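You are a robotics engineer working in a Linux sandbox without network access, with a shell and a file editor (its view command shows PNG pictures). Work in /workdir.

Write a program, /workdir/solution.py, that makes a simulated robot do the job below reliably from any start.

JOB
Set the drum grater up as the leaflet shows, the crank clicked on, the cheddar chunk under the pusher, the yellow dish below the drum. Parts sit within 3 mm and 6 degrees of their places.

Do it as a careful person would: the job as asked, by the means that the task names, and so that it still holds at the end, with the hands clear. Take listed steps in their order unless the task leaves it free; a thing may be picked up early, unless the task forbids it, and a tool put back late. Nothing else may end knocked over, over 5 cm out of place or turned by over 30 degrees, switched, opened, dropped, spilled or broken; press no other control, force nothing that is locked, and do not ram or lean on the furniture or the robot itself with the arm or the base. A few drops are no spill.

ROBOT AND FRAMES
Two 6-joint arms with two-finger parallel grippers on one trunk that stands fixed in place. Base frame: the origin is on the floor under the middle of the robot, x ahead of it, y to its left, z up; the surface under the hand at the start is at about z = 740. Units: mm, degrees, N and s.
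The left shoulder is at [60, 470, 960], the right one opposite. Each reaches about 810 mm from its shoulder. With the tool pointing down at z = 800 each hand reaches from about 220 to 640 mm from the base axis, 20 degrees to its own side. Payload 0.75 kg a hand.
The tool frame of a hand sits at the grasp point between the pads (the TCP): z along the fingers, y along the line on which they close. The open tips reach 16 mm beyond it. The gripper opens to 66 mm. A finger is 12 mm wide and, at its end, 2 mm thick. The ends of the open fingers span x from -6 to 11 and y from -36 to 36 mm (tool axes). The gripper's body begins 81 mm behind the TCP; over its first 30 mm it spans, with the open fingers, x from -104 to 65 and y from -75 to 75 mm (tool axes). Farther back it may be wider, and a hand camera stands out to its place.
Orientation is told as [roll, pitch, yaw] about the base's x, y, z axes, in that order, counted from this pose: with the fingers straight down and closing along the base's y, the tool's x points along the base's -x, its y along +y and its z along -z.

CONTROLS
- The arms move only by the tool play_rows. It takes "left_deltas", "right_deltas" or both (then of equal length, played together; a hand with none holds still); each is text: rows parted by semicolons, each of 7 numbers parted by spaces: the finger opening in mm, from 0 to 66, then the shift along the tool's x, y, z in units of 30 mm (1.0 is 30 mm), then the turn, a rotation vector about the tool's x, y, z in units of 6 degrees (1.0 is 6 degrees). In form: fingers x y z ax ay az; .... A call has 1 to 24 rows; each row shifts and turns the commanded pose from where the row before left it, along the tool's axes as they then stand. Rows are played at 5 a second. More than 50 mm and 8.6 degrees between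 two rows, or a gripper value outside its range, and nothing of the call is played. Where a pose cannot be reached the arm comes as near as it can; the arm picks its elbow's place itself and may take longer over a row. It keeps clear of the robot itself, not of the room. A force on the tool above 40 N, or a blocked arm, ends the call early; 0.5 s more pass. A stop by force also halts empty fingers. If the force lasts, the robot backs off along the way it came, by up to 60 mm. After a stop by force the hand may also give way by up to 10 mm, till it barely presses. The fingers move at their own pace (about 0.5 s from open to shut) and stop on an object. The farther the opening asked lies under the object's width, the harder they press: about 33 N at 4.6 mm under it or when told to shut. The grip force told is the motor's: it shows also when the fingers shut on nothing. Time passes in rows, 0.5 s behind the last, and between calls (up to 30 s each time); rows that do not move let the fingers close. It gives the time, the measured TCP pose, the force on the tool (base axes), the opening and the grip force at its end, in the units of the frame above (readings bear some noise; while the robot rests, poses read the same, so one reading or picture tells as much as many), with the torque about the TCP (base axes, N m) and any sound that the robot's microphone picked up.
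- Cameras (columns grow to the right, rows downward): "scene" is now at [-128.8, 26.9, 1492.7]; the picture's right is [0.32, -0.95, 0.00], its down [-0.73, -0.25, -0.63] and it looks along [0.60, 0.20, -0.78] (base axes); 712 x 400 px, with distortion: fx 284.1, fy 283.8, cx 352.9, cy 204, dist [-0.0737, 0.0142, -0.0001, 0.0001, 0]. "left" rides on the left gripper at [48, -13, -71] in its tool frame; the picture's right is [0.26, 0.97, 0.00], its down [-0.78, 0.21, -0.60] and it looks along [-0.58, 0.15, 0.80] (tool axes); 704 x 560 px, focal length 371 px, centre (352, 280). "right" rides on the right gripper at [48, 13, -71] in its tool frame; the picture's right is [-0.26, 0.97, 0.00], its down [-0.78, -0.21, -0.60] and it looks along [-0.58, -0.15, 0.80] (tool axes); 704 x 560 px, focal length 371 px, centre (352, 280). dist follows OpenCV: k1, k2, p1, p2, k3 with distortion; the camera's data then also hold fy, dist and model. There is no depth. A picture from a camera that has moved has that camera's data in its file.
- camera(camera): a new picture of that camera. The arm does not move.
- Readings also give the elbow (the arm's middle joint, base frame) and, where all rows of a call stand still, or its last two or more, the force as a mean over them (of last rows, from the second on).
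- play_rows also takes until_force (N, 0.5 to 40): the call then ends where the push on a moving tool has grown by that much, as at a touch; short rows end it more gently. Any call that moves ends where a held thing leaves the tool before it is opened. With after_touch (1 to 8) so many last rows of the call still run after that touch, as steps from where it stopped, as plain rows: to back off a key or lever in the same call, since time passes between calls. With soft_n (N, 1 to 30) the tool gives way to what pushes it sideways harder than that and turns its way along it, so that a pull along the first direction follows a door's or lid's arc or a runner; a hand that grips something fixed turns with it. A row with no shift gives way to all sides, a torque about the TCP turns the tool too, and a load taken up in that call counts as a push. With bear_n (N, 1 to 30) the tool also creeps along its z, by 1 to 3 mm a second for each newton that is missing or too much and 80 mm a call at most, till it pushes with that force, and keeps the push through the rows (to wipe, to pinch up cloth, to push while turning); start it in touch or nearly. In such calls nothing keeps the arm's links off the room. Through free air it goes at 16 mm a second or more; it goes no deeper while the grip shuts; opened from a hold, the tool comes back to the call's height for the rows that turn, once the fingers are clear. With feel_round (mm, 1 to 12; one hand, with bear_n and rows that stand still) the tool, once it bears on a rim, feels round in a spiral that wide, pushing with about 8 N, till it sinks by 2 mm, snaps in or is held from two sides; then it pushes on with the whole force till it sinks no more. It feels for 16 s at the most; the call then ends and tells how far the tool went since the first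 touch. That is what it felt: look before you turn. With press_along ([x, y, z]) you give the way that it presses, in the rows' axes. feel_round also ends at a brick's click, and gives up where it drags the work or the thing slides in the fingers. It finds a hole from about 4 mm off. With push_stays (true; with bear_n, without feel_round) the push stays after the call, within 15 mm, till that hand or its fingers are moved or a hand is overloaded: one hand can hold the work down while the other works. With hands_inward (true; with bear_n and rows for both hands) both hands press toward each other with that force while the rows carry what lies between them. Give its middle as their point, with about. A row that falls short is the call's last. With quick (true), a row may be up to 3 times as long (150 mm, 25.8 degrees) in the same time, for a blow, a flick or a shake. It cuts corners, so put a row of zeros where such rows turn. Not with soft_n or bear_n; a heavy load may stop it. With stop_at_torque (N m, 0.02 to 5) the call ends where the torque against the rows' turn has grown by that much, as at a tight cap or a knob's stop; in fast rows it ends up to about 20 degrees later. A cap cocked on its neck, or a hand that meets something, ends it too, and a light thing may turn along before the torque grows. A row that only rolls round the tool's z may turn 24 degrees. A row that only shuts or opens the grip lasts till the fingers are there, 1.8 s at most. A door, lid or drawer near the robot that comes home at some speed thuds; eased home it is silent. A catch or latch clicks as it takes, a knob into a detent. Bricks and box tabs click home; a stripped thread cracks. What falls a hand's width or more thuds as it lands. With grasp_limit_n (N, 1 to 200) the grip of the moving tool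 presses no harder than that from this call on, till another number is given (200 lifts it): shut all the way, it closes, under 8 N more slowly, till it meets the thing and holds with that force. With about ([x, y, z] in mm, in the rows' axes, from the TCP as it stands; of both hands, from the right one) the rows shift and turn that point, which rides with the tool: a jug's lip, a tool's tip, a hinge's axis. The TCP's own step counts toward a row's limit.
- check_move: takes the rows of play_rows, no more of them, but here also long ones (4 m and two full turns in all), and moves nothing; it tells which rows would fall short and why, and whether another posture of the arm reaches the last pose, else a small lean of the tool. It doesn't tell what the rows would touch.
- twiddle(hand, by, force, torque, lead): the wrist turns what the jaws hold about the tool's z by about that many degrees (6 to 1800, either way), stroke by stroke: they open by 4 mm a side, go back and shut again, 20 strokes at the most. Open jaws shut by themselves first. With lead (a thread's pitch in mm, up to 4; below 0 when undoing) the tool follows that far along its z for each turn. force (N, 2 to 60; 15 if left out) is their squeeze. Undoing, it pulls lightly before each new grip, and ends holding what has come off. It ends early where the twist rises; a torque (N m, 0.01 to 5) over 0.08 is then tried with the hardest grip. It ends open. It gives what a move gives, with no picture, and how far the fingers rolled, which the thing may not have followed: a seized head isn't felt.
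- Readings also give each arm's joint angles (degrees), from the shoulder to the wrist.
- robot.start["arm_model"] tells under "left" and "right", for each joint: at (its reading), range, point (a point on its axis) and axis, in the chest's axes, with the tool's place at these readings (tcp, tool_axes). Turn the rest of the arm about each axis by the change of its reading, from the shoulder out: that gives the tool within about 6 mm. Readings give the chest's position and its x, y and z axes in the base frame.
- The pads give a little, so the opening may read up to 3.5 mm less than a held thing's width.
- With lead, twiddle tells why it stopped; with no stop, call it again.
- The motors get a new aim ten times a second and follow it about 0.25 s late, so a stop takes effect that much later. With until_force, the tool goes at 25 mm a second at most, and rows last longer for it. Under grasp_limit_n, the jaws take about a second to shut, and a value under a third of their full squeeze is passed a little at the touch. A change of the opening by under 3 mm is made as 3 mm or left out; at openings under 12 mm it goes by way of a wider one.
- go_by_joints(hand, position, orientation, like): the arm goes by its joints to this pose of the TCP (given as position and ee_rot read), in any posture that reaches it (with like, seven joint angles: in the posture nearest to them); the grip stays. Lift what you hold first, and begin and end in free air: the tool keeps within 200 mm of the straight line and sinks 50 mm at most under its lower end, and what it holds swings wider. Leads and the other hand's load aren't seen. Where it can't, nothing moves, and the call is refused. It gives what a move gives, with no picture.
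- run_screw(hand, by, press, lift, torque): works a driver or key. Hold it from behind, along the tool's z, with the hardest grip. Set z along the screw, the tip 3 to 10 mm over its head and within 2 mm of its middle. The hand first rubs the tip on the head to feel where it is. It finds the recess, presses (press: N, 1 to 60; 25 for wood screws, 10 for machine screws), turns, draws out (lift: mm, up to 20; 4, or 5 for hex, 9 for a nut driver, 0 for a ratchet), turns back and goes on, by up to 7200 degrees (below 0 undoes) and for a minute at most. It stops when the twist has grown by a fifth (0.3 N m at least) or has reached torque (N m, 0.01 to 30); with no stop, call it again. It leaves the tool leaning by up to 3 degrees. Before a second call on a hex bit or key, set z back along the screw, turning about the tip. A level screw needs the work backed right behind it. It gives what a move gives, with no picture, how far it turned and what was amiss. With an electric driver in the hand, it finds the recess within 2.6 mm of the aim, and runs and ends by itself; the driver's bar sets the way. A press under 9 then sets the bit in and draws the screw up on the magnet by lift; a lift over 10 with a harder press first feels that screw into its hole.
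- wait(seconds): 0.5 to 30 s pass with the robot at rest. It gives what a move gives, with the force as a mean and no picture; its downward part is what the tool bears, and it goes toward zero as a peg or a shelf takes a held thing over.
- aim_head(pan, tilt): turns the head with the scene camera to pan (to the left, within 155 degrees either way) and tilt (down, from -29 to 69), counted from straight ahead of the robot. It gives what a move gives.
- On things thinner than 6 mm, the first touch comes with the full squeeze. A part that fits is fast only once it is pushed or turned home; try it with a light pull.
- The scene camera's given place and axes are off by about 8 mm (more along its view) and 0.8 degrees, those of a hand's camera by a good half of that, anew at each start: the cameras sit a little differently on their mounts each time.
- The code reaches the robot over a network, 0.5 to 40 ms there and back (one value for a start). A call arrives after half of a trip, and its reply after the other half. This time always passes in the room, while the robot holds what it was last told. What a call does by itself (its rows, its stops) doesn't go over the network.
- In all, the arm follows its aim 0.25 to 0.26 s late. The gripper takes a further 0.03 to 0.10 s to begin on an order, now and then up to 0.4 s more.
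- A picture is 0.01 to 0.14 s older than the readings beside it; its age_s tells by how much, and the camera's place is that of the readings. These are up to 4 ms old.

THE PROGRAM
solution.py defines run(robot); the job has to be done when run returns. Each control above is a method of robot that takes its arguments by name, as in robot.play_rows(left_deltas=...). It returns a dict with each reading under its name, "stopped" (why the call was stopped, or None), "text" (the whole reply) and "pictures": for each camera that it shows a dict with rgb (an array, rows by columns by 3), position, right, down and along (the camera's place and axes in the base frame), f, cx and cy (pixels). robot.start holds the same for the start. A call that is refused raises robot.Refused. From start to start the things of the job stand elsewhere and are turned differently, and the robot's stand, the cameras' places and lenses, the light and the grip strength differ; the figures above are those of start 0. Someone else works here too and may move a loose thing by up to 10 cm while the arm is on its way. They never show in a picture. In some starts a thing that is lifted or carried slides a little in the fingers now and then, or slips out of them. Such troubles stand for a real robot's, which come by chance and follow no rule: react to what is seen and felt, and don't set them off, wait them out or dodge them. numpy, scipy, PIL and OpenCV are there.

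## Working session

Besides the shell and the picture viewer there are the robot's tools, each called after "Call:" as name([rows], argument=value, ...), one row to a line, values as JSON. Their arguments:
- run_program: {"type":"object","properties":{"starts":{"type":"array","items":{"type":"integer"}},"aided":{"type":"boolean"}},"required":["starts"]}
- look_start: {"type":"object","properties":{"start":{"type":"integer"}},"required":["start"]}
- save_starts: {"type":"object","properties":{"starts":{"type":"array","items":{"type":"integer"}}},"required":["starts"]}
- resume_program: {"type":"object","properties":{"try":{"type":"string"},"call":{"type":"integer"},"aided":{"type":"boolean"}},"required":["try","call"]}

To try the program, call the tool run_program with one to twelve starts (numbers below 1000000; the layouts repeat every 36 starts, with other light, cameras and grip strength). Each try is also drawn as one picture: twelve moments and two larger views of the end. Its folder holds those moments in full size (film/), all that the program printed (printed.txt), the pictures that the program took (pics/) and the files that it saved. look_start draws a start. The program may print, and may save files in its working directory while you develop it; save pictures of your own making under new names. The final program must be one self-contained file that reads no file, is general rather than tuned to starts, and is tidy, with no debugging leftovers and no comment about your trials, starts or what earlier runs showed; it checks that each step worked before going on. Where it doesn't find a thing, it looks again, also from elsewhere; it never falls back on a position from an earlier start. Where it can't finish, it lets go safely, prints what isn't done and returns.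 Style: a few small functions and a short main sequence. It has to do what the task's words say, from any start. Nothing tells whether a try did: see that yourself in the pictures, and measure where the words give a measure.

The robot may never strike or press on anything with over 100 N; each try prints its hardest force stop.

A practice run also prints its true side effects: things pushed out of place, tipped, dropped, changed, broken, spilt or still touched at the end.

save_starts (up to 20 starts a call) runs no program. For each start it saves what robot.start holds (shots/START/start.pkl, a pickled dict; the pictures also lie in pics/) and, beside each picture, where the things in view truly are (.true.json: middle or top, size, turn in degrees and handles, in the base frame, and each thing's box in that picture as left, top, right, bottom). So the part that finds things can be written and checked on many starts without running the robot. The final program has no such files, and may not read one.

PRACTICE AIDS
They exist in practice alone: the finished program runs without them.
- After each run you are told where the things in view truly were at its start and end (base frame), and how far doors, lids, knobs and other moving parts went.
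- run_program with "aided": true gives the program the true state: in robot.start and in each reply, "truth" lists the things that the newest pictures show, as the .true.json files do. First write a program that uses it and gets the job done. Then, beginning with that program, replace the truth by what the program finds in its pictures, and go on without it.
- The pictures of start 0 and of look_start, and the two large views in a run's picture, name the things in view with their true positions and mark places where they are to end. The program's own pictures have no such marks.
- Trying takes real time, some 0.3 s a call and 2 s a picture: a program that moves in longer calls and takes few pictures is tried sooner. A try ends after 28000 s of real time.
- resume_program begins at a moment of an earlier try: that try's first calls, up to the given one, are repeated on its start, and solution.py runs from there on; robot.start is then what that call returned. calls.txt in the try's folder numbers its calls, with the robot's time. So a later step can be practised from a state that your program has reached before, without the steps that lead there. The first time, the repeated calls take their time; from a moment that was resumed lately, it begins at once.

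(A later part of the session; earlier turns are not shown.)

```bash
cd /workdir && wc -l solution.py && cmp solution.py old/solution_final_a.py && echo same && ls && sed -n 1,400p src/m_steps.py
```

```text
2396 solution.py
same
D.pkl
OB.pkl
W.pkl
__pycache__
ba.py
build.sh
d0.txt
d1.txt
dev
devarm.py
devlib.py
devmesh.py
devmodels.py
drops.py
dry.py
drydbg.py
ed.py
fing.py
fitdev.py
fr.py
kin.py
lib.py
lint.py
mkworlds.py
old
ov.py
par.json
pics
press.py
press2.py
pt.py
q.py
res.sh
rt.py
runs
say.py
shots
show.py
solution.py
src
start0
stops.py
stuck_plan_transfer.pkl
sv.py
sv2.py
t.py
t2.py
tab.py
up.py
v
# ---------------------------------------------------------------------------------------------------------------- steps

HANGING = SEATS["drum"].pose @ SEATS["crank"].pose


def fit(rig, name):
    fitting = fetch(rig, name)
    fitting.line_up()
    fitting.insert(within=4.5 if name == "dish" else 2.5)
    fitting.let_go()
    check_seat(rig, name, fitting.side)


def fit_housing(rig, name):
    """Makes sure which end of the housing is the open one, and sets it on the column."""
    housing = rig.world.pose(name)
    ends = placed(housing, grid([-41, 41], np.arange(-18, 19, 6), np.arange(37, 74, 6)))
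    inspect(rig, name, ends, housing[:3, 1:3].T)
    fit(rig, name)


def read_shaft(rig):
    drum = rig.world.pose("drum")
    inspect(rig, "drum", placed(drum, grid([-5, 0, 5], [-5, 0, 5], [111])), drum[:3, :2].T)


def fit_drum(rig, name):
    """Sees how the square shaft stands, so that the crank can hang down, and slides the drum in."""
    read_shaft(rig)
    fit(rig, name)


def hold_drum(rig, busy):
    """Pinches the drum's rim with the hand that is not busy."""
    world, grasps = rig.world, grasps_of("drum")
    move = plan_guide(world, "drum", grasps[grasps.seats], world.pose("drum")[None, None], np.zeros(1), busy)
    seat = world.nearest_seat("drum")
    pinch(rig, "drum", move.side, move.grasp)
    world.take("drum", move.side, move.grasp)
    world.shake()
    world.hold_to("drum", "housing", seat.pose, [0.5, 0.5, 2, 0.5, 0.5, 5])
    look(rig, move.side, "drum")
    return Fitting(rig, "drum", move.side, seat)


def press_together(rig, *fittings):
    """Presses the crank and the drum toward each other in ever firmer pushes, till the crank clicks."""
    for force in range(18, 46, 5):
        if rig.clicked:
            return
        ramp = np.linspace(0, force, 7)
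        with suppress(Trouble):
            rig.play({fitting.side: fitting.brace(np.r_[ramp[1:], force, ramp[::-1], 0]) for fitting in fittings})
    if not rig.clicked:
        raise Trouble("the crank did not click")


def crank_angle(world):
    """How far the crank is from hanging straight down."""
    turned = inv(HANGING) @ world.pose("crank", "housing")
    return np.degrees(np.arctan2(turned[1, 0], turned[0, 0]))


def turn_drum(rig, angle):
    world, grasps = rig.world, grasps_of("drum")
    turns = turn(z=np.linspace(0, angle, 6))
    move = plan_guide(world, "drum", grasps[grasps.seats], (world.pose("drum") @ turns)[None], np.zeros(1))
    park(rig, other(move.side))
    pinch(rig, "drum", move.side, move.grasp, 12)
    drum = world.pose("drum")
    tools = drum @ turns @ inv(drum) @ world.pose(move.side)
    rig.follow(move.side, world.joints_for(move.side, tools))
    world.move("drum", turn(z=log6(inv(drum) @ world.pose(move.side) @ inv(tools[0]) @ drum)[5]))
    world.shake()
    withdraw(rig, move.side)


def hang_crank(rig):
    """The crank swings down by its weight; where it has stopped short, a hand turns the drum the rest of the way."""
    for _ in range(4):
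        hanging = rig.world.pose("housing") @ HANGING
        inspect(rig, "crank", placed(hanging, grid([0, 35, 70], [-15, 15], [10, 30])), hanging[:3, :2].T)
        if abs(crank_angle(rig.world)) < 3:
            return
        turn_drum(rig, -np.clip(crank_angle(rig.world), -25, 25))


def click_crank(rig, name):
    """Clears the crank's way, sets it on the drum's shaft and presses it home against the other hand."""
    base = rig.world.pose("base")
    for part in rig.world.loose:
        if part != name and distance_to(rig.world, part, crank_room(base)) < 10:
            set_aside(rig, part, grater_room(base))
    read_shaft(rig)
    crank = fetch(rig, name, [shaft_side(base)])
    crank.line_up()
    crank.backing = hold_drum(rig, crank.side)
    look(rig, crank.side, "housing", "drum", name)
    crank.insert(within=6)
    press_together(rig, crank, crank.backing)
    crank.let_go()
    crank.backing.let_go()
    hang_crank(rig)


def fit_chute(rig, name):
    """Sees how the cheddar leans, and sets the chute over it."""
    world = rig.world
    world.loosen("cheddar", SEATS["cheddar"].play)
    side = shaft_side(world.pose("base"))
    watch(rig, side, world.points("cheddar", 100), "housing", unlike=world.pose("housing")[:3, 1:3].T)
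    fit(rig, name)


STEPS = {"housing": fit_housing, "drum": fit_drum, "crank": click_crank, "chute": fit_chute}


def empty_hand(rig, side, proper):
    """Lets go of what a hand holds: in its seat if it is home, else on the table, in a proper rest or as it comes."""
    world, name = rig.world, rig.world.held_by(side)
    if name is None:
        return withdraw(rig, side)
    if name == "base":
        return release_base(rig, side)
    with suppress(Trouble):
        check_hold(rig, side)
    if world.held_by(side) is None:
        return withdraw(rig, side)
    fitting = Fitting(rig, name, side, world.nearest_seat(name))
    if apart(fitting.tool(fitting.gap()), world.pose(side))[0] < 10:
        if rig.clicked or (name != "crank" and fitting.gap() < 2.5):
            return fitting.let_go()
        if fitting.gap() < fitting.seat.depth + 9:
            fitting.draw_out()
    return set_aside(rig, name, grater_room(world.pose("base"))) if proper else lay_down(rig, side)


def empty_hands(rig):
    for side in sorted(rig.grasps, key=lambda side: rig.world.held_by(side) != "drum"):
        for proper in (True, True, True, False, False):
            with suppress(Trouble):
                if side in rig.grasps:
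                    empty_hand(rig, side, proper)
        if side in rig.grasps:
            raise Trouble(f"the {side} hand cannot let go")
        park(rig, side)


def clear_for(rig, name, moved):
    """Sets aside a part that may keep the hands from taking the named one or seating it; gives its name."""
    world, base = rig.world, rig.world.pose("base")
    free = first_grasps(world, name, Obstacles(world, [name]), None)[1].min() < np.inf
    places = [MIDDLE, stack_on(base)[name][:3, 3]] if free else [world.points(name, 50).mean(0)]
    names = neighbours(world, places, [name, *moved]) + [name] * (name in world.loose)
    return make_room(rig, grater_room(base), names)


def finished(world):
    return not world.undone and abs(crank_angle(world)) < 4.5


def assemble(rig):
    """Takes the leaflet's steps that are left, in their order."""
    world, moved = rig.world, []
    if not world.undone:
        return hang_crank(rig)
    for _ in range(24):
        if not world.undone:
            return
        name = world.undone[0]
        try:
            STEPS.get(name, fit)(rig, name)
            moved = []
        except Stuck:
            if rig.grasps:
                raise
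            if not world.sits(name):
                moved.append(clear_for(rig, name, moved))
    raise Trouble("the steps do not come to an end")
```

```bash
cd /workdir && cat src/z_main.py && cat src/l_site.py && ls runs | tail -20
```

```text
# ----------------------------------------------------------------------------------------------------------------- main

MISHAPS = (Trouble, ValueError, LookupError)


def give_up(rig):
    """Lets go of whatever the hands hold, takes them clear and tells what is not done."""
    with suppress(*MISHAPS):
        empty_hands(rig)
    for side in SIDES:
        with suppress(*MISHAPS):
            park(rig, side)
    print("Not done:", ", ".join(rig.world.undone) or "the crank does not hang straight down")


def set_up_grater(rig):
    """Looks the table over and does what is left to do, till a look shows the job done; gives whether it did."""
    mishaps = Counter()
    for _ in range(24):
        try:
            empty_hands(rig)
            survey(rig)
            if finished(rig.world):
                return True
            if not rig.world.sits("column"):
                prepare(rig)
            assemble(rig)
        except MISHAPS as mishap:
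            print(f"Looking again: {mishap}.")
            rig.world.failed_grasps += rig.last_pinch
            rig.last_pinch = []
            mishaps[str(mishap), len(rig.world.undone)] += 1
            if max(mishaps.values()) > 5:
                break
    return False


def run(robot):
    rig = Rig(robot)
    for side in SIDES:
        rig.world.calibrate_mount(side, rig.picture(side, robot.start["pictures"][side]))
    if not set_up_grater(rig):
        give_up(rig)
# ----------------------------------------------------------------------------------------------------------------- site

FOOTPRINT = SHAPES["base"].corners[SHAPES["base"].corners[:, 2] == 0]
FEET = grid([-70, 70], [-30, 30], 0)


def shaft_side(base):
    """The hand on whose side the drum's shaft will stand out."""
    return "left" if base[1, 0] > 0 else "right"


def ghosts_before(name, base):
    """The parts that the grater consists of when it is this part's turn."""
    stack = list(stack_on(base).items())
    return stack[:[part for part, _ in stack].index(name)]


def crank_room(base):
    """Ghosts of the crank on its way onto the shaft and as it may swing there."""
    crank = stack_on(base)["crank"]
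    return [("crank", crank @ shift(z=gap) @ turn(z=angle)) for gap, angle in ((39, 0), (0, 0), (0, -35), (0, 35))]


def grater_room(base):
    return [*stack_on(base).items(), *crank_room(base)]


def distance_to(world, name, ghosts):
    points = np.concatenate([placed(pose, SHAPES[part].surface[0][:1500]) for part, pose in ghosts])
    return cKDTree(points).query(world.points(name, 300))[0].min()


def site_cost(world, base):
    """How hard the hardest of the steps that are left would be with the base at this pose."""
    stack, worst, shaft = stack_on(base), 0, list(SIDES).index(shaft_side(base))
    for name in world.undone:
        grasps, entry = grasps_of(name), stack[SEATS[name].host][:3, :3] @ SEATS[name].entry
        obstacles = Obstacles(world, world.parts, ghosts=ghosts_before(name, base))
        costs = grasp_costs(world, obstacles, grasps[grasps.seats], stack[name][None], entry).min((1, 2))
        worst = max(worst, {"crank": costs[shaft], "drum": costs[1 - shaft]}.get(name, costs.min()))
    return worst


def choose_way(world):
    """Poses that lead the base by a short way to a site where both hands work well; just its own if that will do."""
    now = world.pose("base")
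    if site_cost(world, now) < 2.5:
        return now[None]
    yaw, shares = np.degrees(np.arctan2(now[1, 0], now[0, 0])), np.linspace(0, 1, 9)
    fixtures, ways = cKDTree(world.fixtures), []
    parts = {name: cKDTree(world.points(name, 200)[:, :2]) for name in world.loose}
    edge = MIDDLE[0] - world.margins[top_cells(MIDDLE)]
    for x, y, heading in grid(np.arange(edge + 175, 541, 25), [-40, -10, 20, 50], [-105, -90, -75, 75, 90, 105]):
        step = (shift(x, y) @ turn(z=heading) @ shift(-40) - now)[:2, 3]
        swing = (heading - yaw + 180) % 360 - 180
        for power in (1, 2.5):
            way = shift(*np.outer(step, 1 - (1 - shares) ** power)) @ now @ turn(z=swing * shares ** power)
            feet = placed(way, FOOTPRINT)
            room = np.minimum(fixtures.query(feet)[0], world.margins[top_cells(feet)]).min(1)
            if room.min() >= min(20, room[0] - 1):
                met = sum(tree.query(feet[..., :2])[0].min() < 25 for tree in parts.values())
                ways.append((norm(step) / 100 + abs(swing) / 60 + met + abs(abs(heading) - 90) / 40, way))
    tried = []
    for _, way in sorted(ways, key=lambda entry: entry[0])[:24]:
        tried.append((site_cost(world, way[-1]), way))
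        if tried[-1][0] < 1.8:
            break
    return min(tried, key=lambda entry: entry[0], default=(0, now[None]))[1]


def in_the_way(world, name, way):
    """Whether a part lies where the base passes or the grater grows, or will be hard to reach behind that."""
    ghosts = ghosts_before(name, way[-1])
    if len(way) > 1 and distance_to(world, name, ghosts[1:] + [("base", pose) for pose in way]) < 20:
        return True
    if "crank" in dict(ghosts) and distance_to(world, name, crank_room(way[-1])) < 14:
        return True
    now, later = (first_grasps(world, name, obstacles, None)[1].min()
                  for obstacles in (Obstacles(world, [name]), Obstacles(world, world.parts, ghosts=ghosts)))
    return later > now + 1.5


def haul(rig, side, way):
    """Pulls the held base along the way, step by step and as hard as it turns out to need."""
    world, arm, effort, load = rig.world, rig.arms[side], 8, np.zeros(6)
    way = np.concatenate([between(a, b, np.linspace(0, 1, 8)) for a, b in zip(way, way[1:])])
    hold = world.pose(side, "base")
    for _ in range(60):
        feet = placed(world.pose("base"), FEET)
        pulls = (placed(way, FEET) - feet) * [1, 1, 0]
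        lags = norm(pulls, axis=2).mean(1)
        if lags[-1] < 7 or effort > 28:
            break
        ahead = np.flatnonzero(lags < lags.min() + 12)[-1]
        q, points = world.joints_for(side, way[ahead] @ hold), placed(world.pose("room", side), feet)
        need = effort * np.mean([torques(q, pull, point) for pull, point in zip(unit(pulls[ahead]), points)], 0)
        ramp = zip(np.linspace(arm.goal, q, 5)[1:], np.linspace(load, need, 5)[1:])
        rig.play({side: [arm.row(posture, load=share) for posture, share in ramp]})
        gained = ((placed(world.pose("base"), FEET) - feet) * unit(pulls[ahead])).sum(1).mean()
        effort, load = effort + np.clip(0.3 * (lags[ahead] - gained) - 1, -4, 2.5), need
    ramp = zip(np.linspace(arm.goal, world.joints[side], 5), np.linspace(load, 0, 5))
    rig.play({side: [arm.row(posture, True, share) for posture, share in ramp]})


def drag(rig, way):
    """Pinches the base, low down, by its socket or its ring and takes it as far along the way as one hold allows."""
    world, stops = rig.world, np.arange(1, len(way))
    grasps, costs = first_grasps(world, "base", Obstacles(world, ["base"]), None)
    ways = way[np.minimum(np.arange(len(way)), stops[:, None])]
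    move = plan_guide(world, "base", grasps[np.isfinite(costs).any(0)], ways, -1.5 * stops)
    park(rig, other(move.side))
    grasp = replace(move.grasp, pose=shift(z=-3.5) @ move.grasp.pose)
    pinch(rig, "base", move.side, grasp)
    world.take("base", move.side, grasp)
    haul(rig, move.side, way[:stops[move.index] + 1])
    release_base(rig, move.side)
    watch(rig, move.side, world.points("base", 100), "base")


def release_base(rig, side):
    rig.follow(side, [rig.world.joints[side]])
    rig.world.attach("base", "room")
    rig.world.loosen("base", [8, 8, 4, 4, 4, 15])
    rig.world.stand("base")
    withdraw(rig, side)


def make_room(rig, ghosts, names):
    """Sets aside the first of these parts that a hand can take; gives its name."""
    for name in names:
        try:
            set_aside(rig, name, ghosts)
            return name
        except Stuck as stuck:
            if rig.grasps:
                raise Trouble(stuck) from stuck
    raise Stuck("cannot make room")


def neighbours(world, places, but=()):
    """The loose parts near some places, the nearest first."""
    distances = {name: cdist(world.points(name, 50), places).min() for name in world.loose if name not in but}
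    return [name for name in sorted(distances, key=distances.get) if distances[name] < 170]


def prepare(rig):
    """Brings the base to a good site, and the parts that would be in the way or out of reach to better places."""
    world, way, moved = rig.world, choose_way(rig.world), []
    for _ in range(20):
        ghosts = grater_room(way[-1]) + [("base", pose) for pose in way]
        blockers = [name for name in world.loose if name not in moved and in_the_way(world, name, way)]
        if not blockers and len(way) == 1:
            return
        try:
            if blockers:
                moved.append(make_room(rig, ghosts, blockers))
            else:
                drag(rig, way)
                way, moved = choose_way(world), []
        except Stuck:
            places = [world.points(name, 50).mean(0) for name in blockers or ["base"]]
            moved.append(make_room(rig, ghosts, neighbours(world, places, moved + blockers)))
    raise Trouble("cannot bring the base to a good site")


047_start169
048_start173
048_start174
048_start175
048_start176
048_start178
048_start181
049_start176
050_start184
050_start188
050_start192
050_start195
050_start197
050_start212
051_start216
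051_start218
051_start219
051_start222
051_start225
051_start226
```

```bash
cd /workdir && cat src/k_skills.py
```

```text
# --------------------------------------------------------------------------------------------------------------- skills

GRIP = {"cheddar": 4}
SEEN = 0.45


def look(rig, camera, *first):
    """Takes a picture and fits all parts to it; gives the quality of each fit."""
    picture = rig.picture(camera)
    return {name: rig.world.track(name, picture) for name in dict.fromkeys([*first, *rig.world.parts])}


def go_and_see(rig, side, points, unlike, sweep):
    """Takes a free hand to a viewpoint that it can get to."""
    rig.arms[side].opening = OPEN
    for distance in (150, 180, 220):
        with suppress(Stuck):
            return rig.travel(side, viewpoint(rig.world, side, points, distance, unlike, sweep))
    raise Stuck(f"no way to a viewpoint for the {side} camera")


def watch(rig, side, points, *names, unlike=(), sweep=()):
    """Looks at some points with a free hand, from other sides too, till it has made out the named parts."""
    unlike, missing = list(unlike), set(names)
    for _ in range(3):
        go_and_see(rig, side, points, unlike, sweep)
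        fits = look(rig, side, *names)
        missing -= {name for name in names if (fits[name] or 0) >= SEEN}
        if not missing:
            return
        for name in missing.intersection(rig.world.undone):
            rig.world.doubt(name, 6)
        unlike.append(rig.world.sight(side, points))
    raise Trouble(f"cannot make out the {' and the '.join(missing)}")


def inspect(rig, name, points, unlike):
    """Looks closely at the points that tell a part's look-alike poses apart, till one of these leads clearly."""
    world, pictures, unlike = rig.world, [], list(unlike)
    body = name if name in world.loose else "housing"
    side = "left" if 4 * points[:, 1].mean() > 3 * world.points(body, 100)[:, 1].mean() else "right"
    park(rig, other(side))
    for _ in range(3):
        watch(rig, side, points, body, unlike=unlike)
        pictures.append(rig.newest)
        if world.read_turn(name, pictures) > 15:
            break
        unlike.append(world.sight(side, points))
    for picture in world.replay(pictures):
        world.track(name, picture)


def pinch(rig, name, side, grasp, force=None):
    """Comes at a part and shuts the fingers on it."""
    world = rig.world
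    rig.arms[side].opening, rig.last_pinch = grasp.opening, [(name, grasp.pose)]
    rig.travel(side, world.joints_for(side, world.pose(name) @ grasp.pose @ shift(z=-STANDOFF)))
    if name in world.loose:
        world.set_down(name, within=4)
    for distance in (22, 8):
        quality = look(rig, side, name)[name]
        if quality is not None and quality < SEEN - 0.05:
            raise Trouble(f"the {name} is not where it was")
        rig.grasps[side] = grasp
        rig.slide(side, world.pose(name) @ grasp.pose @ shift(z=-distance))
    rig.settle(side, world.pose(name) @ grasp.pose, 1.5, 3)
    rig.grip(side, 0, grasp_limit_n=force or GRIP.get(name, 200))
    if not -6 < world.gaps[side] - grasp.width < 5 + 0.5 * abs(grasp.skew):
        raise Trouble(f"the fingers missed the {name}")


def withdraw(rig, side):
    rig.grip(side, rig.grasps.pop(side).opening)
    rig.slide(side, rig.world.pose(side) @ shift(z=-STANDOFF))


def refit_held(world, name, picture):
    """The quality of a held part's best fit near where it was, and a copy of the world with it there."""
    fits = []
    for slide in (1, 4, 8, 8):
        trial = deepcopy(world)
        trial.doubt(name, slide)
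        quality = trial.track(name, picture)
        if quality is None and not fits:
            return 1, trial
        if not fits or (quality or 0) > fits[-1][0] + 0.08:
            fits.append((quality, trial))
        if fits[-1][0] > 0.82:
            break
    return fits[-1]


def search_held(world, name, picture):
    """The same for a part that may have swung far round between the pads."""
    pads, fits = world.pose(world.frames[name].parent) @ PADS, []
    local = world.pose("room", name) @ pads
    for twist in RANDOM.normal(0, [5, 0, 5, 10, 25, 10], (150, 6)):
        trial = deepcopy(world)
        trial.move(name, local @ se3(twist) @ inv(local))
        trial.loosen(name, [4, 1, 4, 6, 8, 6], pads)
        fits.append((trial.track(name, picture) or 0, trial))
    return max(fits, key=lambda fit: fit[0])


def reread_cheddar(world, picture):
    """The cheddar's broad face is nearly square: sets it a quarter turn on if it clearly fits better so."""
    trials = deepcopy(world), deepcopy(world)
    trials[1].move("cheddar", shift(z=21) @ turn(y=90) @ shift(z=-21))
    for trial in trials:
        trial.doubt("cheddar")
    kept, turned_on = (trial.track("cheddar", picture) for trial in trials)
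    if kept and turned_on and turned_on > kept + 0.08:
        world.adopt(trials[1])


def check_hold(rig, side, may_swing=False):
    """Finds out how a part now sits in the fingers; gives whether that is still much as before."""
    world, name = rig.world, rig.world.held_by(side)
    if world.gaps[side] < rig.grasps[side].width / 3:
        world.forget(name)
        raise Trouble(f"the {name} slipped out")
    before, picture = world.pose(side, name) @ PADS, rig.picture(side)
    quality, best = refit_held(world, name, picture)
    if quality < SEEN and may_swing and (found := search_held(world, name, picture))[0] > 0.75:
        quality, best = found
    if quality < SEEN:
        raise Trouble(f"cannot see how the {name} sits in the fingers")
    world.adopt(best)
    if name == "cheddar":
        reread_cheddar(world, picture)
    return max(apart(world.pose(side, name) @ PADS, before)) < 5


def pick(rig, name, side, grasp):
    """Takes a part up; gives whether it sits in the fingers as planned."""
    world, lift = rig.world, rig.world.way_out(name)
    park(rig, other(side))
    rig.clicked = False
    pinch(rig, name, side, grasp)
    world.take(name, side, grasp)
    rig.slide(side, shift(*lift) @ world.pose(side))
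    return check_hold(rig, side, may_swing=True) and not grasp.skew


def carry(rig, side, pose):
    """Brings the held part to a pose; gives whether it has stayed put in the fingers."""
    if other(side) not in rig.grasps:
        park(rig, other(side))
    rig.travel(side, rig.world.joints_for(side, rig.world.tool_for(side, pose)))
    return check_hold(rig, side, may_swing=True)


def put_down(rig, side, pose):
    world, name = rig.world, rig.world.held_by(side)
    if not carry(rig, side, shift(*UP) @ pose):
        raise Trouble(f"the {name} slid in the fingers")
    rig.slide(side, world.tool_for(side, shift(z=7) @ pose))
    rig.slide(side, world.tool_for(side, shift(z=-1) @ pose), 3, free=False)
    world.set_down(name)
    withdraw(rig, side)
    look(rig, side, name)


def lay_down(rig, side):
    """For a hold that allows no better: lowers the part, fingers down, onto a free place and lets it go."""
    world, name, spots = rig.world, rig.world.held_by(side), TOP[::5]
    depth = max(placed(world.pose(name, side), SHAPES[name].corners)[:, 2].max(), 19)
    room = np.minimum(Obstacles(world, [name]).distance(spots + UP / 2), world.margins[::5]).clip(0, 120)
    tools = shift(*spots.T) @ turn(z=np.arange(0, 360, 45))[:, None] @ shift(z=depth) @ turn(y=180)
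    costs = strain(world.joints_for(side, tools)) + norm(spots - MIDDLE, axis=1) / 110 - room / 12
    tool = tools.reshape(-1, 4, 4)[costs.argmin()]
    rig.travel(side, world.joints_for(side, shift(*UP) @ tool))
    rig.slide(side, tool, 3, free=False)
    world.set_down(name)
    withdraw(rig, side)


def set_aside(rig, name, ghosts):
    """Puts a part, held or not, where it is out of the way and easy to take."""
    move = plan_aside(rig.world, name, ghosts, rig.held(name))
    if not rig.held(name) and not pick(rig, name, move.side, move.grasp):
        move = plan_aside(rig.world, name, ghosts, rig.held(name))
    put_down(rig, move.side, move.pose)


def fetch(rig, name, sides=SIDES):
    """Brings a part before its seat with one of these hands, taking it anew on the table as often as needed."""
    world, seat = rig.world, SEATS[name]
    poses = seat_poses(name, seat)
    for _ in range(8):
        host, held = world.pose(seat.host), rig.held(name)
        off = apart((host @ poses)[:, None], stack_on(world.pose("base"))[name] @ SYMMETRIES[name])[1].min(1)
        costs = np.minimum(off / 5, 2) + np.array([[0 if side in sides else np.inf] for side in SIDES])
        move = plan_transfer(world, name, host @ poses, host[:3, :3] @ seat.entry, costs, held)
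        if not held and not pick(rig, name, move.side, move.grasp):
            continue
        if move.index >= len(poses):
            put_down(rig, move.side, move.pose)
        elif carry(rig, move.side, world.pose(seat.host) @ shift(*seat.entry) @ poses[move.index]):
            return Fitting(rig, name, move.side, replace(seat, pose=poses[move.index]))
    raise Trouble(f"cannot get a good hold of the {name}")


@dataclass
class Fitting:
    """A part in a hand, on its way into its seat; as its backing, the other hand may hold the host against it."""
    rig: Rig
    name: str
    side: str
    seat: Seat
    backing: "Fitting" = None

    def detour(self, gap):
        """The cheddar leans on the round drum, so the chute first goes over its top, then takes that to the middle."""
        world = self.rig.world
        if self.name != "chute" or not world.sits("cheddar"):
            return 0
        top = (world.pose("cheddar", "housing") @ shift(z=42))[:3, 3]
        return np.multiply.outer(np.interp(gap, [13.5, 17], [0, 1]), top * [1, 1, 0])

    def tool(self, gap, aside=0):
        """Where the tool is when the part is that far out of its seat."""
        world, seat = self.rig.world, self.seat
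        offsets = np.multiply.outer(gap, seat.out) + aside + self.detour(gap)
        return world.tool_for(self.side, world.pose(seat.host) @ shift(*offsets.T) @ seat.pose)

    def gap(self):
        return (self.rig.world.pose(self.name, self.seat.host) - self.seat.pose)[:3, 3] @ self.seat.out

    def mouth(self):
        """Points on the part and on its host where the two are nearest."""
        ours, theirs = (self.rig.world.points(name, 1500) for name in (self.name, self.seat.host))
        distances = cdist(ours, theirs)
        return np.r_[ours[np.argsort(distances.min(1))[:60]], theirs[np.argsort(distances.min(0))[:60]]]

    def line_up(self):
        """Holds the part just short of its seat and looks at both with both hands."""
        rig, names = self.rig, (self.seat.host, self.name)
        rig.slide(self.side, self.tool(self.seat.depth + 9))
        points, home = self.mouth(), self.tool(0)
        watch(rig, other(self.side), points, *names, unlike=[rig.world.sight(self.side, points)],
              sweep=[home, home @ shift(z=-STANDOFF)])
        look(rig, self.side, *names)

    def row(self, q, push, aside=0, relax=False):
        """The row to a posture in which the hand pushes the part's leading end toward its seat, and aside."""
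        world, seat = self.rig.world, self.seat
        force = world.pose(seat.host)[:3, :3] @ (aside - np.multiply(push, seat.out))
        tip = world.pose(self.name, self.side) @ shift(z=110 * (self.name == "drum"))
        return self.rig.arms[self.side].row(q, relax, torques(q, force, tip[:3, 3]))

    def brace(self, pushes):
        return [self.row(self.rig.arms[self.side].goal, push, relax=True) for push in pushes]

    def stroke(self, end, force):
        """Moves the part in to this gap; with a force, it also presses on and feels round in a spiral."""
        spread = np.r_[np.zeros(4), np.linspace(0.2, 1, 16 if force else 0), np.zeros(3)]
        rows = np.arange(len(spread))
        phase, pushes = RANDOM.uniform(0, 7) + 1.1 * rows, force * np.interp(rows, [2, 6, 21, 22], [0, 1, 1, 0.4])
        spiral = np.c_[np.cos(phase), np.sin(phase), 0 * phase] @ self.seat.pose[:3, :3].T * spread[:, None]
        tools = self.tool(np.interp(rows, [-1, 3], [self.gap(), end]), 2.5 * spiral)
        path = self.rig.world.joints_for(self.side, tools)
        lines = {self.side: list(map(self.row, path, pushes, 0.25 * force * spiral, rows == rows[-1]))}
        if self.backing:
            lines[self.backing.side] = self.backing.brace(pushes * (rows < rows[-1]))
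        self.rig.play(lines)

    def work_in(self):
        """Goes in stroke by stroke till the part is home or stuck; gives the gap that is left."""
        rig, depth, stalls = self.rig, self.seat.depth, 0
        rig.slide(self.side, self.tool(depth + 2.5), 2.5)
        rig.settle(self.side, self.tool(depth + 2.5), 1, 3)
        while (before := self.gap()) > (2 if stalls else 1) and stalls < 3 and not rig.clicked:
            self.stroke(max(before - 5, -1), (0, 2.5, 5)[stalls])
            gained = before - self.gap()
            stalls = 0 if gained > 3 else stalls + (gained < 1.2 or not stalls)
        self.check_turn()
        return self.gap()

    def check_turn(self):
        """Backs out the way it came if the part has turned far in the fingers."""
        world, outside = self.rig.world, self.tool(self.seat.depth + 22)
        before = world.pose(self.name, self.side)
        check_hold(self.rig, self.side)
        if apart(before, world.pose(self.name, self.side))[1] > 12 and not self.rig.clicked:
            self.rig.slide(self.side, outside, 3, free=False)
            raise Trouble(f"the {self.name} has turned in the fingers")

    def draw_out(self):
        self.rig.slide(self.side, self.tool(self.seat.depth + 9), 3, free=False)
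        self.rig.world.shake()

    def insert(self, within=2.5):
        """Works the part in; where it catches, draws it out and takes a new look."""
        rig, helper, twist = self.rig, other(self.side), 8
        for attempt in range(8):
            if attempt % 2 or (attempt and self.backing):
                for camera in (helper, self.side):
                    look(rig, camera, self.seat.host, self.name)
            elif attempt:
                self.line_up()
            if (gap := self.work_in()) < within or rig.clicked:
                return
            self.draw_out()
            if self.name == "crank" and gap < self.seat.depth - 2 and attempt:  # on the square shaft, but askew
                self.seat = replace(self.seat, pose=self.seat.pose @ turn(z=twist))
                twist = -twist - np.copysign(8, twist)
        raise Trouble(f"the {self.name} does not go in")

    def let_go(self):
        self.rig.world.shake()
        self.rig.world.seat(self.name, self.seat if len(self.seat.spins) > 1 else SEATS[self.name])
        withdraw(self.rig, self.side)


def check_seat(rig, name, side):
    """Sees, with the other hand and with the one that has let it go, that a part sits in its seat."""
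    world, host = rig.world, SEATS[name].host
    world.loosen(name, [0, 0, 4, 0, 0, 0])
    fits = [look(rig, camera, host, name)[name] or 0 for camera in (other(side), side)]
    if min(fits) < SEEN or not world.sits(name):
        world.doubt(name)
        watch(rig, side, world.points(name, 100), host, name, unlike=[world.pose(name)[:3, 2]] * 3)
    if not world.sits(name):
        raise Trouble(f"the {name} does not sit right")
    world.hold_to(name, host, world.nearest_seat(name).pose, 2 * np.array(SEATS[name].play))
```

Call:
run_program(starts=[227,229,236,244,249,251])

```text
start 227: the program ran to its end; ended at 979 s after 446 calls; force stops 0; side effects: none; picture: runs/052_start227/film.png
truly, at the start (base frame, mm): grater base middle [492.0, 114.0, 760.0], turned -89.0 degrees; grater column middle [375.0, -106.0, 777.0], turned 43.0 degrees; grater housing middle [447.0, 312.0, 790.0], turned -140.0 degrees; shredding drum middle [360.0, 192.0, 795.0], turned -122.0 degrees; cheddar chunk middle [397.0, -11.0, 761.0], turned 103.0 degrees; feed chute middle [303.0, -30.0, 770.0], turned -79.0 degrees; food pusher middle [310.0, 78.0, 773.0], turned -46.0 degrees; yellow dish middle [306.0, 326.0, 761.0], turned 84.0 degrees; grater crank middle [458.0, -107.0, 752.0], turned -85.0 degrees; cinnamon tin middle [435.0, 420.0, 748.0], turned 0.0 degrees; yellow mailer right inner wall middle [391.0, 527.0, 741.0], turned to 0.0 degrees (shut 90.0, open 0.0); yellow mailer right wall top middle [391.0, 559.0, 741.0], turned to 0.0 degrees (shut 90.0, open 0.0)
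truly, at the end (base frame, mm): grater base middle [492.0, 114.0, 760.0], turned -89.0 degrees; grater column middle [493.0, 74.0, 793.0], turned 91.0 degrees; grater housing middle [493.0, 74.0, 861.0], turned -90.0 degrees; shredding drum middle [494.0, 74.0, 865.0], turned -180.0 degrees; cheddar chunk middle [494.0, 73.0, 914.0], turned 90.0 degrees; feed chute middle [494.0, 74.0, 930.0], turned -90.0 degrees; food pusher middle [495.0, 75.0, 968.0], turned 90.0 degrees; yellow dish middle [492.0, 164.0, 777.0], turned 179.0 degrees; grater crank middle [495.0, 10.0, 831.0], turned 2.0 degrees; cinnamon tin middle [435.0, 420.0, 748.0], turned 0.0 degrees; yellow mailer right inner wall middle [391.0, 527.0, 741.0], turned to 0.0 degrees (shut 90.0, open 0.0); yellow mailer right wall top middle [391.0, 559.0, 741.0], turned to 0.0 degrees (shut 90.0, open 0.0); yellow mailer right outer wall middle [391.0, 592.0, 741.0], turned to -0.0 degrees (shut 90.0, open 0.0); yellow mailer right back ear middle [473.0, 601.0, 741.0], turned to 0.0 degrees (shut 90.0, open 0.0); yellow mailer right front ear middle [308.0, 601.0, 741.0], turned to -0.0 degrees (shut 90.0, open 0.0); yellow mailer right lid wing middle [556.0, 611.0, 741.0], turned to 0.0 degrees (shut 90.0, open 0.0)
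truly, parts that move: yellow mailer right inner wall turns from 90 (shut) to 0 (open) degrees: 0 at the start, 0 to 0 on the way, 0 at the end; yellow mailer right wall top turns from 90 (shut) to 0 (open) degrees: 0 at the start, 0 to 0 on the way, 0 at the end; yellow mailer right outer wall turns from 90 (shut) to 0 (open) degrees: -0 at the start, -0 to -0 on the way, -0 at the end; yellow mailer right back ear turns from 90 (shut) to 0 (open) degrees: 0 at the start, 0 to 0 on the way, 0 at the end; yellow mailer right front ear turns from 90 (shut) to 0 (open) degrees: -0 at the start, -0 to -0 on the way, -0 at the end; yellow mailer right lid wing turns from 90 (shut) to 0 (open) degrees: 0 at the start, 0 to 0 on the way, 0 at the end
Looking again: the crank is not where it was.

start 229: the program ran to its end; ended at 1000 s after 478 calls; force stops 0; side effects: none; picture: runs/052_start229/film.png
truly, at the start (base frame, mm): grater base middle [499.0, 82.0, 760.0], turned -86.0 degrees; grater column middle [345.0, 156.0, 777.0], turned -35.0 degrees; grater housing middle [520.0, 304.0, 790.0], turned 6.0 degrees; shredding drum middle [330.0, 225.0, 795.0], turned 83.0 degrees; cheddar chunk middle [324.0, -43.0, 761.0], turned -88.0 degrees; feed chute middle [565.0, -118.0, 770.0], turned 68.0 degrees; food pusher middle [349.0, -125.0, 773.0], turned 119.0 degrees; yellow dish middle [304.0, 358.0, 761.0], turned 163.0 degrees; grater crank middle [434.0, -114.0, 752.0], turned 95.0 degrees; cinnamon tin middle [435.0, 420.0, 748.0], turned 0.0 degrees; leaflet middle [750.0, 109.0, 873.0], turned -83.0 degrees; yellow mailer right inner wall middle [391.0, 527.0, 741.0], turned to 0.0 degrees (shut 90.0, open 0.0); yellow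 mailer right wall top middle [391.0, 559.0, 741.0], turned to 0.0 degrees (shut 90.0, open 0.0); yellow mailer right outer wall middle [391.0, 592.0, 741.0], turned to -0.0 degrees (shut 90.0, open 0.0)
truly, at the end (base frame, mm): grater base middle [499.0, 82.0, 760.0], turned -86.0 degrees; grater column middle [502.0, 42.0, 793.0], turned -86.0 degrees; grater housing middle [502.0, 42.0, 861.0], turned -86.0 degrees; shredding drum middle [502.0, 42.0, 865.0], turned 3.0 degrees; cheddar chunk middle [501.0, 41.0, 914.0], turned -86.0 degrees; feed chute middle [501.0, 42.0, 930.0], turned 94.0 degrees; food pusher middle [500.0, 42.0, 968.0], turned 94.0 degrees; yellow dish middle [496.0, 131.0, 777.0], turned -43.0 degrees; grater crank middle [506.0, -21.0, 831.0], turned -178.0 degrees; cinnamon tin middle [435.0, 420.0, 748.0], turned 0.0 degrees; yellow mailer right inner wall middle [391.0, 527.0, 741.0], turned to 0.0 degrees (shut 90.0, open 0.0); yellow mailer right wall top middle [391.0, 559.0, 741.0], turned to 0.0 degrees (shut 90.0, open 0.0); yellow mailer right outer wall middle [391.0, 592.0, 741.0], turned to -0.0 degrees (shut 90.0, open 0.0); yellow mailer right back ear middle [473.0, 601.0, 741.0], turned to 0.0 degrees (shut 90.0, open 0.0); yellow mailer right front ear middle [308.0, 601.0, 741.0], turned to -0.0 degrees (shut 90.0, open 0.0); yellow mailer right lid wing middle [556.0, 611.0, 741.0], turned to 0.0 degrees (shut 90.0, open 0.0)
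truly, parts that move: yellow mailer right inner wall turns from 90 (shut) to 0 (open) degrees: 0 at the start, 0 to 0 on the way, 0 at the end; yellow mailer right wall top turns from 90 (shut) to 0 (open) degrees: 0 at the start, 0 to 0 on the way, 0 at the end; yellow mailer right outer wall turns from 90 (shut) to 0 (open) degrees: -0 at the start, -0 to -0 on the way, -0 at the end; yellow mailer right back ear turns from 90 (shut) to 0 (open) degrees: 0 at the start, 0 to 0 on the way, 0 at the end; yellow mailer right front ear turns from 90 (shut) to 0 (open) degrees: -0 at the start, -0 to -0 on the way, -0 at the end; yellow mailer right lid wing turns from 90 (shut) to 0 (open) degrees: 0 at the start, 0 to 0 on the way, 0 at the end; yellow mailer front wall turns from 90 (shut) to 0 (open) degrees: 0 at the start, 0 to 0 on the way, 0 at the end
Looking again: the cheddar has turned in the fingers.

start 236: the program ran to its end; ended at 1024 s after 486 calls; force stops 0; side effects: none; picture: runs/052_start236/film.png
truly, at the start (base frame, mm): grater base middle [461.0, 9.0, 760.0], turned -2.0 degrees; grater column middle [575.0, 287.0, 777.0], turned -109.0 degrees; grater housing middle [567.0, 182.0, 790.0], turned -102.0 degrees; shredding drum middle [392.0, 193.0, 795.0], turned 171.0 degrees; cheddar chunk middle [302.0, 238.0, 761.0], turned 139.0 degrees; feed chute middle [302.0, -132.0, 770.0], turned -56.0 degrees; food pusher middle [420.0, -170.0, 773.0], turned -100.0 degrees; yellow dish middle [280.0, 52.0, 761.0], turned 31.0 degrees; grater crank middle [538.0, -161.0, 752.0], turned -86.0 degrees; cinnamon tin middle [435.0, 370.0, 748.0], turned 0.0 degrees; leaflet middle [744.0, -13.0, 873.0], turned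 -87.0 degrees; yellow mailer right inner wall middle [391.0, 477.0, 741.0], turned to 0.0 degrees (shut 90.0, open 0.0)
truly, at the end (base frame, mm): grater base middle [443.0, 11.0, 760.0], turned 79.0 degrees; grater column middle [451.0, 50.0, 793.0], turned -101.0 degrees; grater housing middle [451.0, 50.0, 861.0], turned 79.0 degrees; shredding drum middle [450.0, 50.0, 865.0], turned -10.0 degrees; cheddar chunk middle [451.0, 50.0, 914.0], turned -101.0 degrees; feed chute middle [451.0, 51.0, 930.0], turned -101.0 degrees; food pusher middle [450.0, 50.0, 968.0], turned -101.0 degrees; yellow dish middle [433.0, -38.0, 777.0], turned 10.0 degrees; grater crank middle [463.0, 113.0, 831.0], turned 179.0 degrees; cinnamon tin middle [435.0, 370.0, 748.0], turned 0.0 degrees; yellow mailer right inner wall middle [391.0, 477.0, 741.0], turned to 0.0 degrees (shut 90.0, open 0.0); yellow mailer right wall top middle [391.0, 509.0, 741.0], turned to 0.0 degrees (shut 90.0, open 0.0); yellow mailer right outer wall middle [391.0, 542.0, 741.0], turned to -0.0 degrees (shut 90.0, open 0.0); yellow mailer right back ear middle [473.0, 551.0, 741.0], turned to 0.0 degrees (shut 90.0, open 0.0); yellow mailer right front ear middle [308.0, 551.0, 741.0], turned to -0.0 degrees (shut 90.0, open 0.0); yellow mailer right lid wing middle [556.0, 561.0, 741.0], turned to 0.0 degrees (shut 90.0, open 0.0)
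truly, parts that move: yellow mailer right inner wall turns from 90 (shut) to 0 (open) degrees: 0 at the start, 0 to 0 on the way, 0 at the end; yellow mailer right wall top turns from 90 (shut) to 0 (open) degrees: 0 at the start, 0 to 0 on the way, 0 at the end; yellow mailer right outer wall turns from 90 (shut) to 0 (open) degrees: -0 at the start, -0 to -0 on the way, -0 at the end; yellow mailer right back ear turns from 90 (shut) to 0 (open) degrees: 0 at the start, 0 to 0 on the way, 0 at the end; yellow mailer right front ear turns from 90 (shut) to 0 (open) degrees: -0 at the start, -0 to -0 on the way, -0 at the end; yellow mailer right lid wing turns from 90 (shut) to 0 (open) degrees: 0 at the start, 0 to 0 on the way, 0 at the end; yellow mailer front wall turns from 90 (shut) to 0 (open) degrees: 0 at the start, 0 to 0 on the way, 0 at the end; yellow mailer lid turns from 90 (shut) to 0 (open) degrees: -0 at the start, -0 to -0 on the way, -0 at the end

start 244: the program ran to its end; ended at 1042 s after 513 calls; force stops 0; side effects: none; picture: runs/052_start244/film.png
truly, at the start (base frame, mm): grater base middle [583.0, 141.0, 760.0], turned 25.0 degrees; grater column middle [441.0, 415.0, 777.0], turned 146.0 degrees; grater housing middle [423.0, 312.0, 790.0], turned -76.0 degrees; shredding drum middle [536.0, 340.0, 795.0], turned -174.0 degrees; cheddar chunk middle [466.0, -108.0, 761.0], turned 40.0 degrees; feed chute middle [486.0, -18.0, 770.0], turned -40.0 degrees; food pusher middle [395.0, -20.0, 773.0], turned 52.0 degrees; yellow dish middle [376.0, 180.0, 761.0], turned -111.0 degrees; grater crank middle [577.0, -18.0, 752.0], turned 115.0 degrees
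truly, at the end (base frame, mm): grater base middle [528.0, 94.0, 760.0], turned -81.0 degrees; grater column middle [535.0, 54.0, 793.0], turned -81.0 degrees; grater housing middle [535.0, 54.0, 861.0], turned -80.0 degrees; shredding drum middle [535.0, 55.0, 865.0], turned -170.0 degrees; cheddar chunk middle [536.0, 54.0, 914.0], turned -80.0 degrees; feed chute middle [536.0, 54.0, 930.0], turned -80.0 degrees; food pusher middle [536.0, 53.0, 968.0], turned 100.0 degrees; yellow dish middle [519.0, 143.0, 777.0], turned 69.0 degrees; grater crank middle [547.0, -8.0, 831.0], turned 11.0 degrees; cinnamon tin middle [535.0, 470.0, 748.0], turned 0.0 degrees; yellow mailer right inner wall middle [490.0, 577.0, 741.0], turned to 0.0 degrees (shut 90.0, open 0.0); yellow mailer right wall top middle [490.0, 609.0, 741.0], turned to 0.0 degrees (shut 90.0, open 0.0); yellow mailer right front ear middle [408.0, 652.0, 741.0], turned to -0.0 degrees (shut 90.0, open 0.0); yellow mailer right outer wall middle [490.0, 642.0, 741.0], turned to -0.0 degrees (shut 90.0, open 0.0)
truly, parts that move: yellow mailer right inner wall turns from 90 (shut) to 0 (open) degrees: 0 at the start, 0 to 0 on the way, 0 at the end; yellow mailer right wall top turns from 90 (shut) to 0 (open) degrees: 0 at the start, 0 to 0 on the way, 0 at the end; yellow mailer right front ear turns from 90 (shut) to 0 (open) degrees: -0 at the start, -0 to -0 on the way, -0 at the end; yellow mailer right outer wall turns from 90 (shut) to 0 (open) degrees: -0 at the start, -0 to -0 on the way, -0 at the end; yellow mailer right back ear turns from 90 (shut) to 0 (open) degrees: 0 at the start, 0 to 0 on the way, 0 at the end; yellow mailer right lid wing turns from 90 (shut) to 0 (open) degrees: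 0 at the start, 0 to 0 on the way, 0 at the end

start 249: the program ran to its end; ended at 1075 s after 506 calls; force stops 0; side effects: none; picture: runs/052_start249/film.png
truly, at the start (base frame, mm): grater base middle [584.0, -63.0, 760.0], turned -90.0 degrees; grater column middle [697.0, -160.0, 777.0], turned 125.0 degrees; grater housing middle [632.0, 132.0, 790.0], turned -44.0 degrees; shredding drum middle [423.0, 32.0, 795.0], turned -99.0 degrees; cheddar chunk middle [487.0, -142.0, 761.0], turned -151.0 degrees; feed chute middle [403.0, -134.0, 770.0], turned -154.0 degrees; food pusher middle [437.0, -231.0, 773.0], turned -72.0 degrees; yellow dish middle [426.0, 131.0, 761.0], turned -93.0 degrees; grater crank middle [561.0, -229.0, 752.0], turned 154.0 degrees; cinnamon tin middle [535.0, 320.0, 748.0], turned 0.0 degrees
truly, at the end (base frame, mm): grater base middle [537.0, -3.0, 760.0], turned -91.0 degrees; grater column middle [536.0, -43.0, 793.0], turned 89.0 degrees; grater housing middle [536.0, -42.0, 861.0], turned -90.0 degrees; shredding drum middle [536.0, -42.0, 865.0], turned 180.0 degrees; cheddar chunk middle [535.0, -42.0, 914.0], turned -90.0 degrees; feed chute middle [536.0, -42.0, 930.0], turned -90.0 degrees; food pusher middle [535.0, -43.0, 968.0], turned -90.0 degrees; yellow dish middle [539.0, 46.0, 778.0], turned -158.0 degrees; grater crank middle [534.0, -106.0, 831.0], turned 179.0 degrees; yellow mailer right inner wall middle [490.0, 427.0, 741.0], turned to 0.0 degrees (shut 90.0, open 0.0); yellow mailer right wall top middle [490.0, 459.0, 741.0], turned to 0.0 degrees (shut 90.0, open 0.0); yellow mailer right front ear middle [408.0, 502.0, 741.0], turned to -0.0 degrees (shut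 90.0, open 0.0); cinnamon tin middle [535.0, 320.0, 748.0], turned 0.0 degrees; yellow mailer right outer wall middle [490.0, 492.0, 741.0], turned to -0.0 degrees (shut 90.0, open 0.0); yellow mailer right back ear middle [572.0, 502.0, 741.0], turned to 0.0 degrees (shut 90.0, open 0.0); yellow mailer front wall middle [407.0, 610.0, 741.0], turned to 0.0 degrees (shut 90.0, open 0.0)
truly, parts that move: yellow mailer right inner wall turns from 90 (shut) to 0 (open) degrees: 0 at the start, 0 to 0 on the way, 0 at the end; yellow mailer right wall top turns from 90 (shut) to 0 (open) degrees: 0 at the start, 0 to 0 on the way, 0 at the end; yellow mailer right front ear turns from 90 (shut) to 0 (open) degrees: -0 at the start, -0 to -0 on the way, -0 at the end; yellow mailer right outer wall turns from 90 (shut) to 0 (open) degrees: -0 at the start, -0 to -0 on the way, -0 at the end; yellow mailer right back ear turns from 90 (shut) to 0 (open) degrees: 0 at the start, 0 to 0 on the way, 0 at the end; yellow mailer front wall turns from 90 (shut) to 0 (open) degrees: 0 at the start, 0 to 0 on the way, 0 at the end; yellow mailer right lid wing turns from 90 (shut) to 0 (open) degrees: 0 at the start, 0 to 0 on the way, 0 at the end
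Looking again: the cheddar is not where it was.

start 251: the program ran to its end; ended at 1138 s after 528 calls; force stops 0; side effects: none; picture: runs/052_start251/film.png
truly, at the start (base frame, mm): grater base middle [455.0, 62.0, 760.0], turned 164.0 degrees; grater column middle [309.0, -107.0, 777.0], turned 21.0 degrees; grater housing middle [553.0, 270.0, 790.0], turned -11.0 degrees; shredding drum middle [282.0, 193.0, 795.0], turned 169.0 degrees; cheddar chunk middle [286.0, -166.0, 761.0], turned -159.0 degrees; feed chute middle [457.0, -175.0, 770.0], turned 16.0 degrees; food pusher middle [448.0, -84.0, 773.0], turned 116.0 degrees; yellow dish middle [397.0, 255.0, 761.0], turned -81.0 degrees; grater crank middle [548.0, -97.0, 752.0], turned 74.0 degrees; cinnamon tin middle [435.0, 420.0, 748.0], turned 0.0 degrees
truly, at the end (base frame, mm): grater base middle [454.0, 61.0, 760.0], turned 164.0 degrees; grater column middle [416.0, 72.0, 793.0], turned -16.0 degrees; grater housing middle [416.0, 73.0, 861.0], turned 163.0 degrees; shredding drum middle [416.0, 73.0, 865.0], turned 79.0 degrees; cheddar chunk middle [415.0, 72.0, 914.0], turned 163.0 degrees; feed chute middle [416.0, 73.0, 930.0], turned -17.0 degrees; food pusher middle [416.0, 72.0, 968.0], turned 163.0 degrees; yellow dish middle [502.0, 49.0, 777.0], turned -80.0 degrees; grater crank middle [354.0, 90.0, 831.0], turned -72.0 degrees; cinnamon tin middle [435.0, 420.0, 748.0], turned 0.0 degrees; yellow mailer right inner wall middle [391.0, 527.0, 741.0], turned to 0.0 degrees (shut 90.0, open 0.0); yellow mailer right wall top middle [391.0, 559.0, 741.0], turned to 0.0 degrees (shut 90.0, open 0.0); yellow mailer right outer wall middle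 [391.0, 592.0, 741.0], turned to -0.0 degrees (shut 90.0, open 0.0); yellow mailer right back ear middle [473.0, 601.0, 741.0], turned to 0.0 degrees (shut 90.0, open 0.0); yellow mailer right front ear middle [308.0, 601.0, 741.0], turned to -0.0 degrees (shut 90.0, open 0.0); yellow mailer right lid wing middle [556.0, 611.0, 741.0], turned to 0.0 degrees (shut 90.0, open 0.0)
truly, parts that move: yellow mailer right inner wall turns from 90 (shut) to 0 (open) degrees: 0 at the start, 0 to 0 on the way, 0 at the end; yellow mailer right wall top turns from 90 (shut) to 0 (open) degrees: 0 at the start, 0 to 0 on the way, 0 at the end; yellow mailer right outer wall turns from 90 (shut) to 0 (open) degrees: -0 at the start, -0 to -0 on the way, -0 at the end; yellow mailer right back ear turns from 90 (shut) to 0 (open) degrees: 0 at the start, 0 to 0 on the way, 0 at the end; yellow mailer right front ear turns from 90 (shut) to 0 (open) degrees: -0 at the start, -0 to -0 on the way, -0 at the end; yellow mailer right lid wing turns from 90 (shut) to 0 (open) degrees: 0 at the start, 0 to 0 on the way, 0 at the end
```

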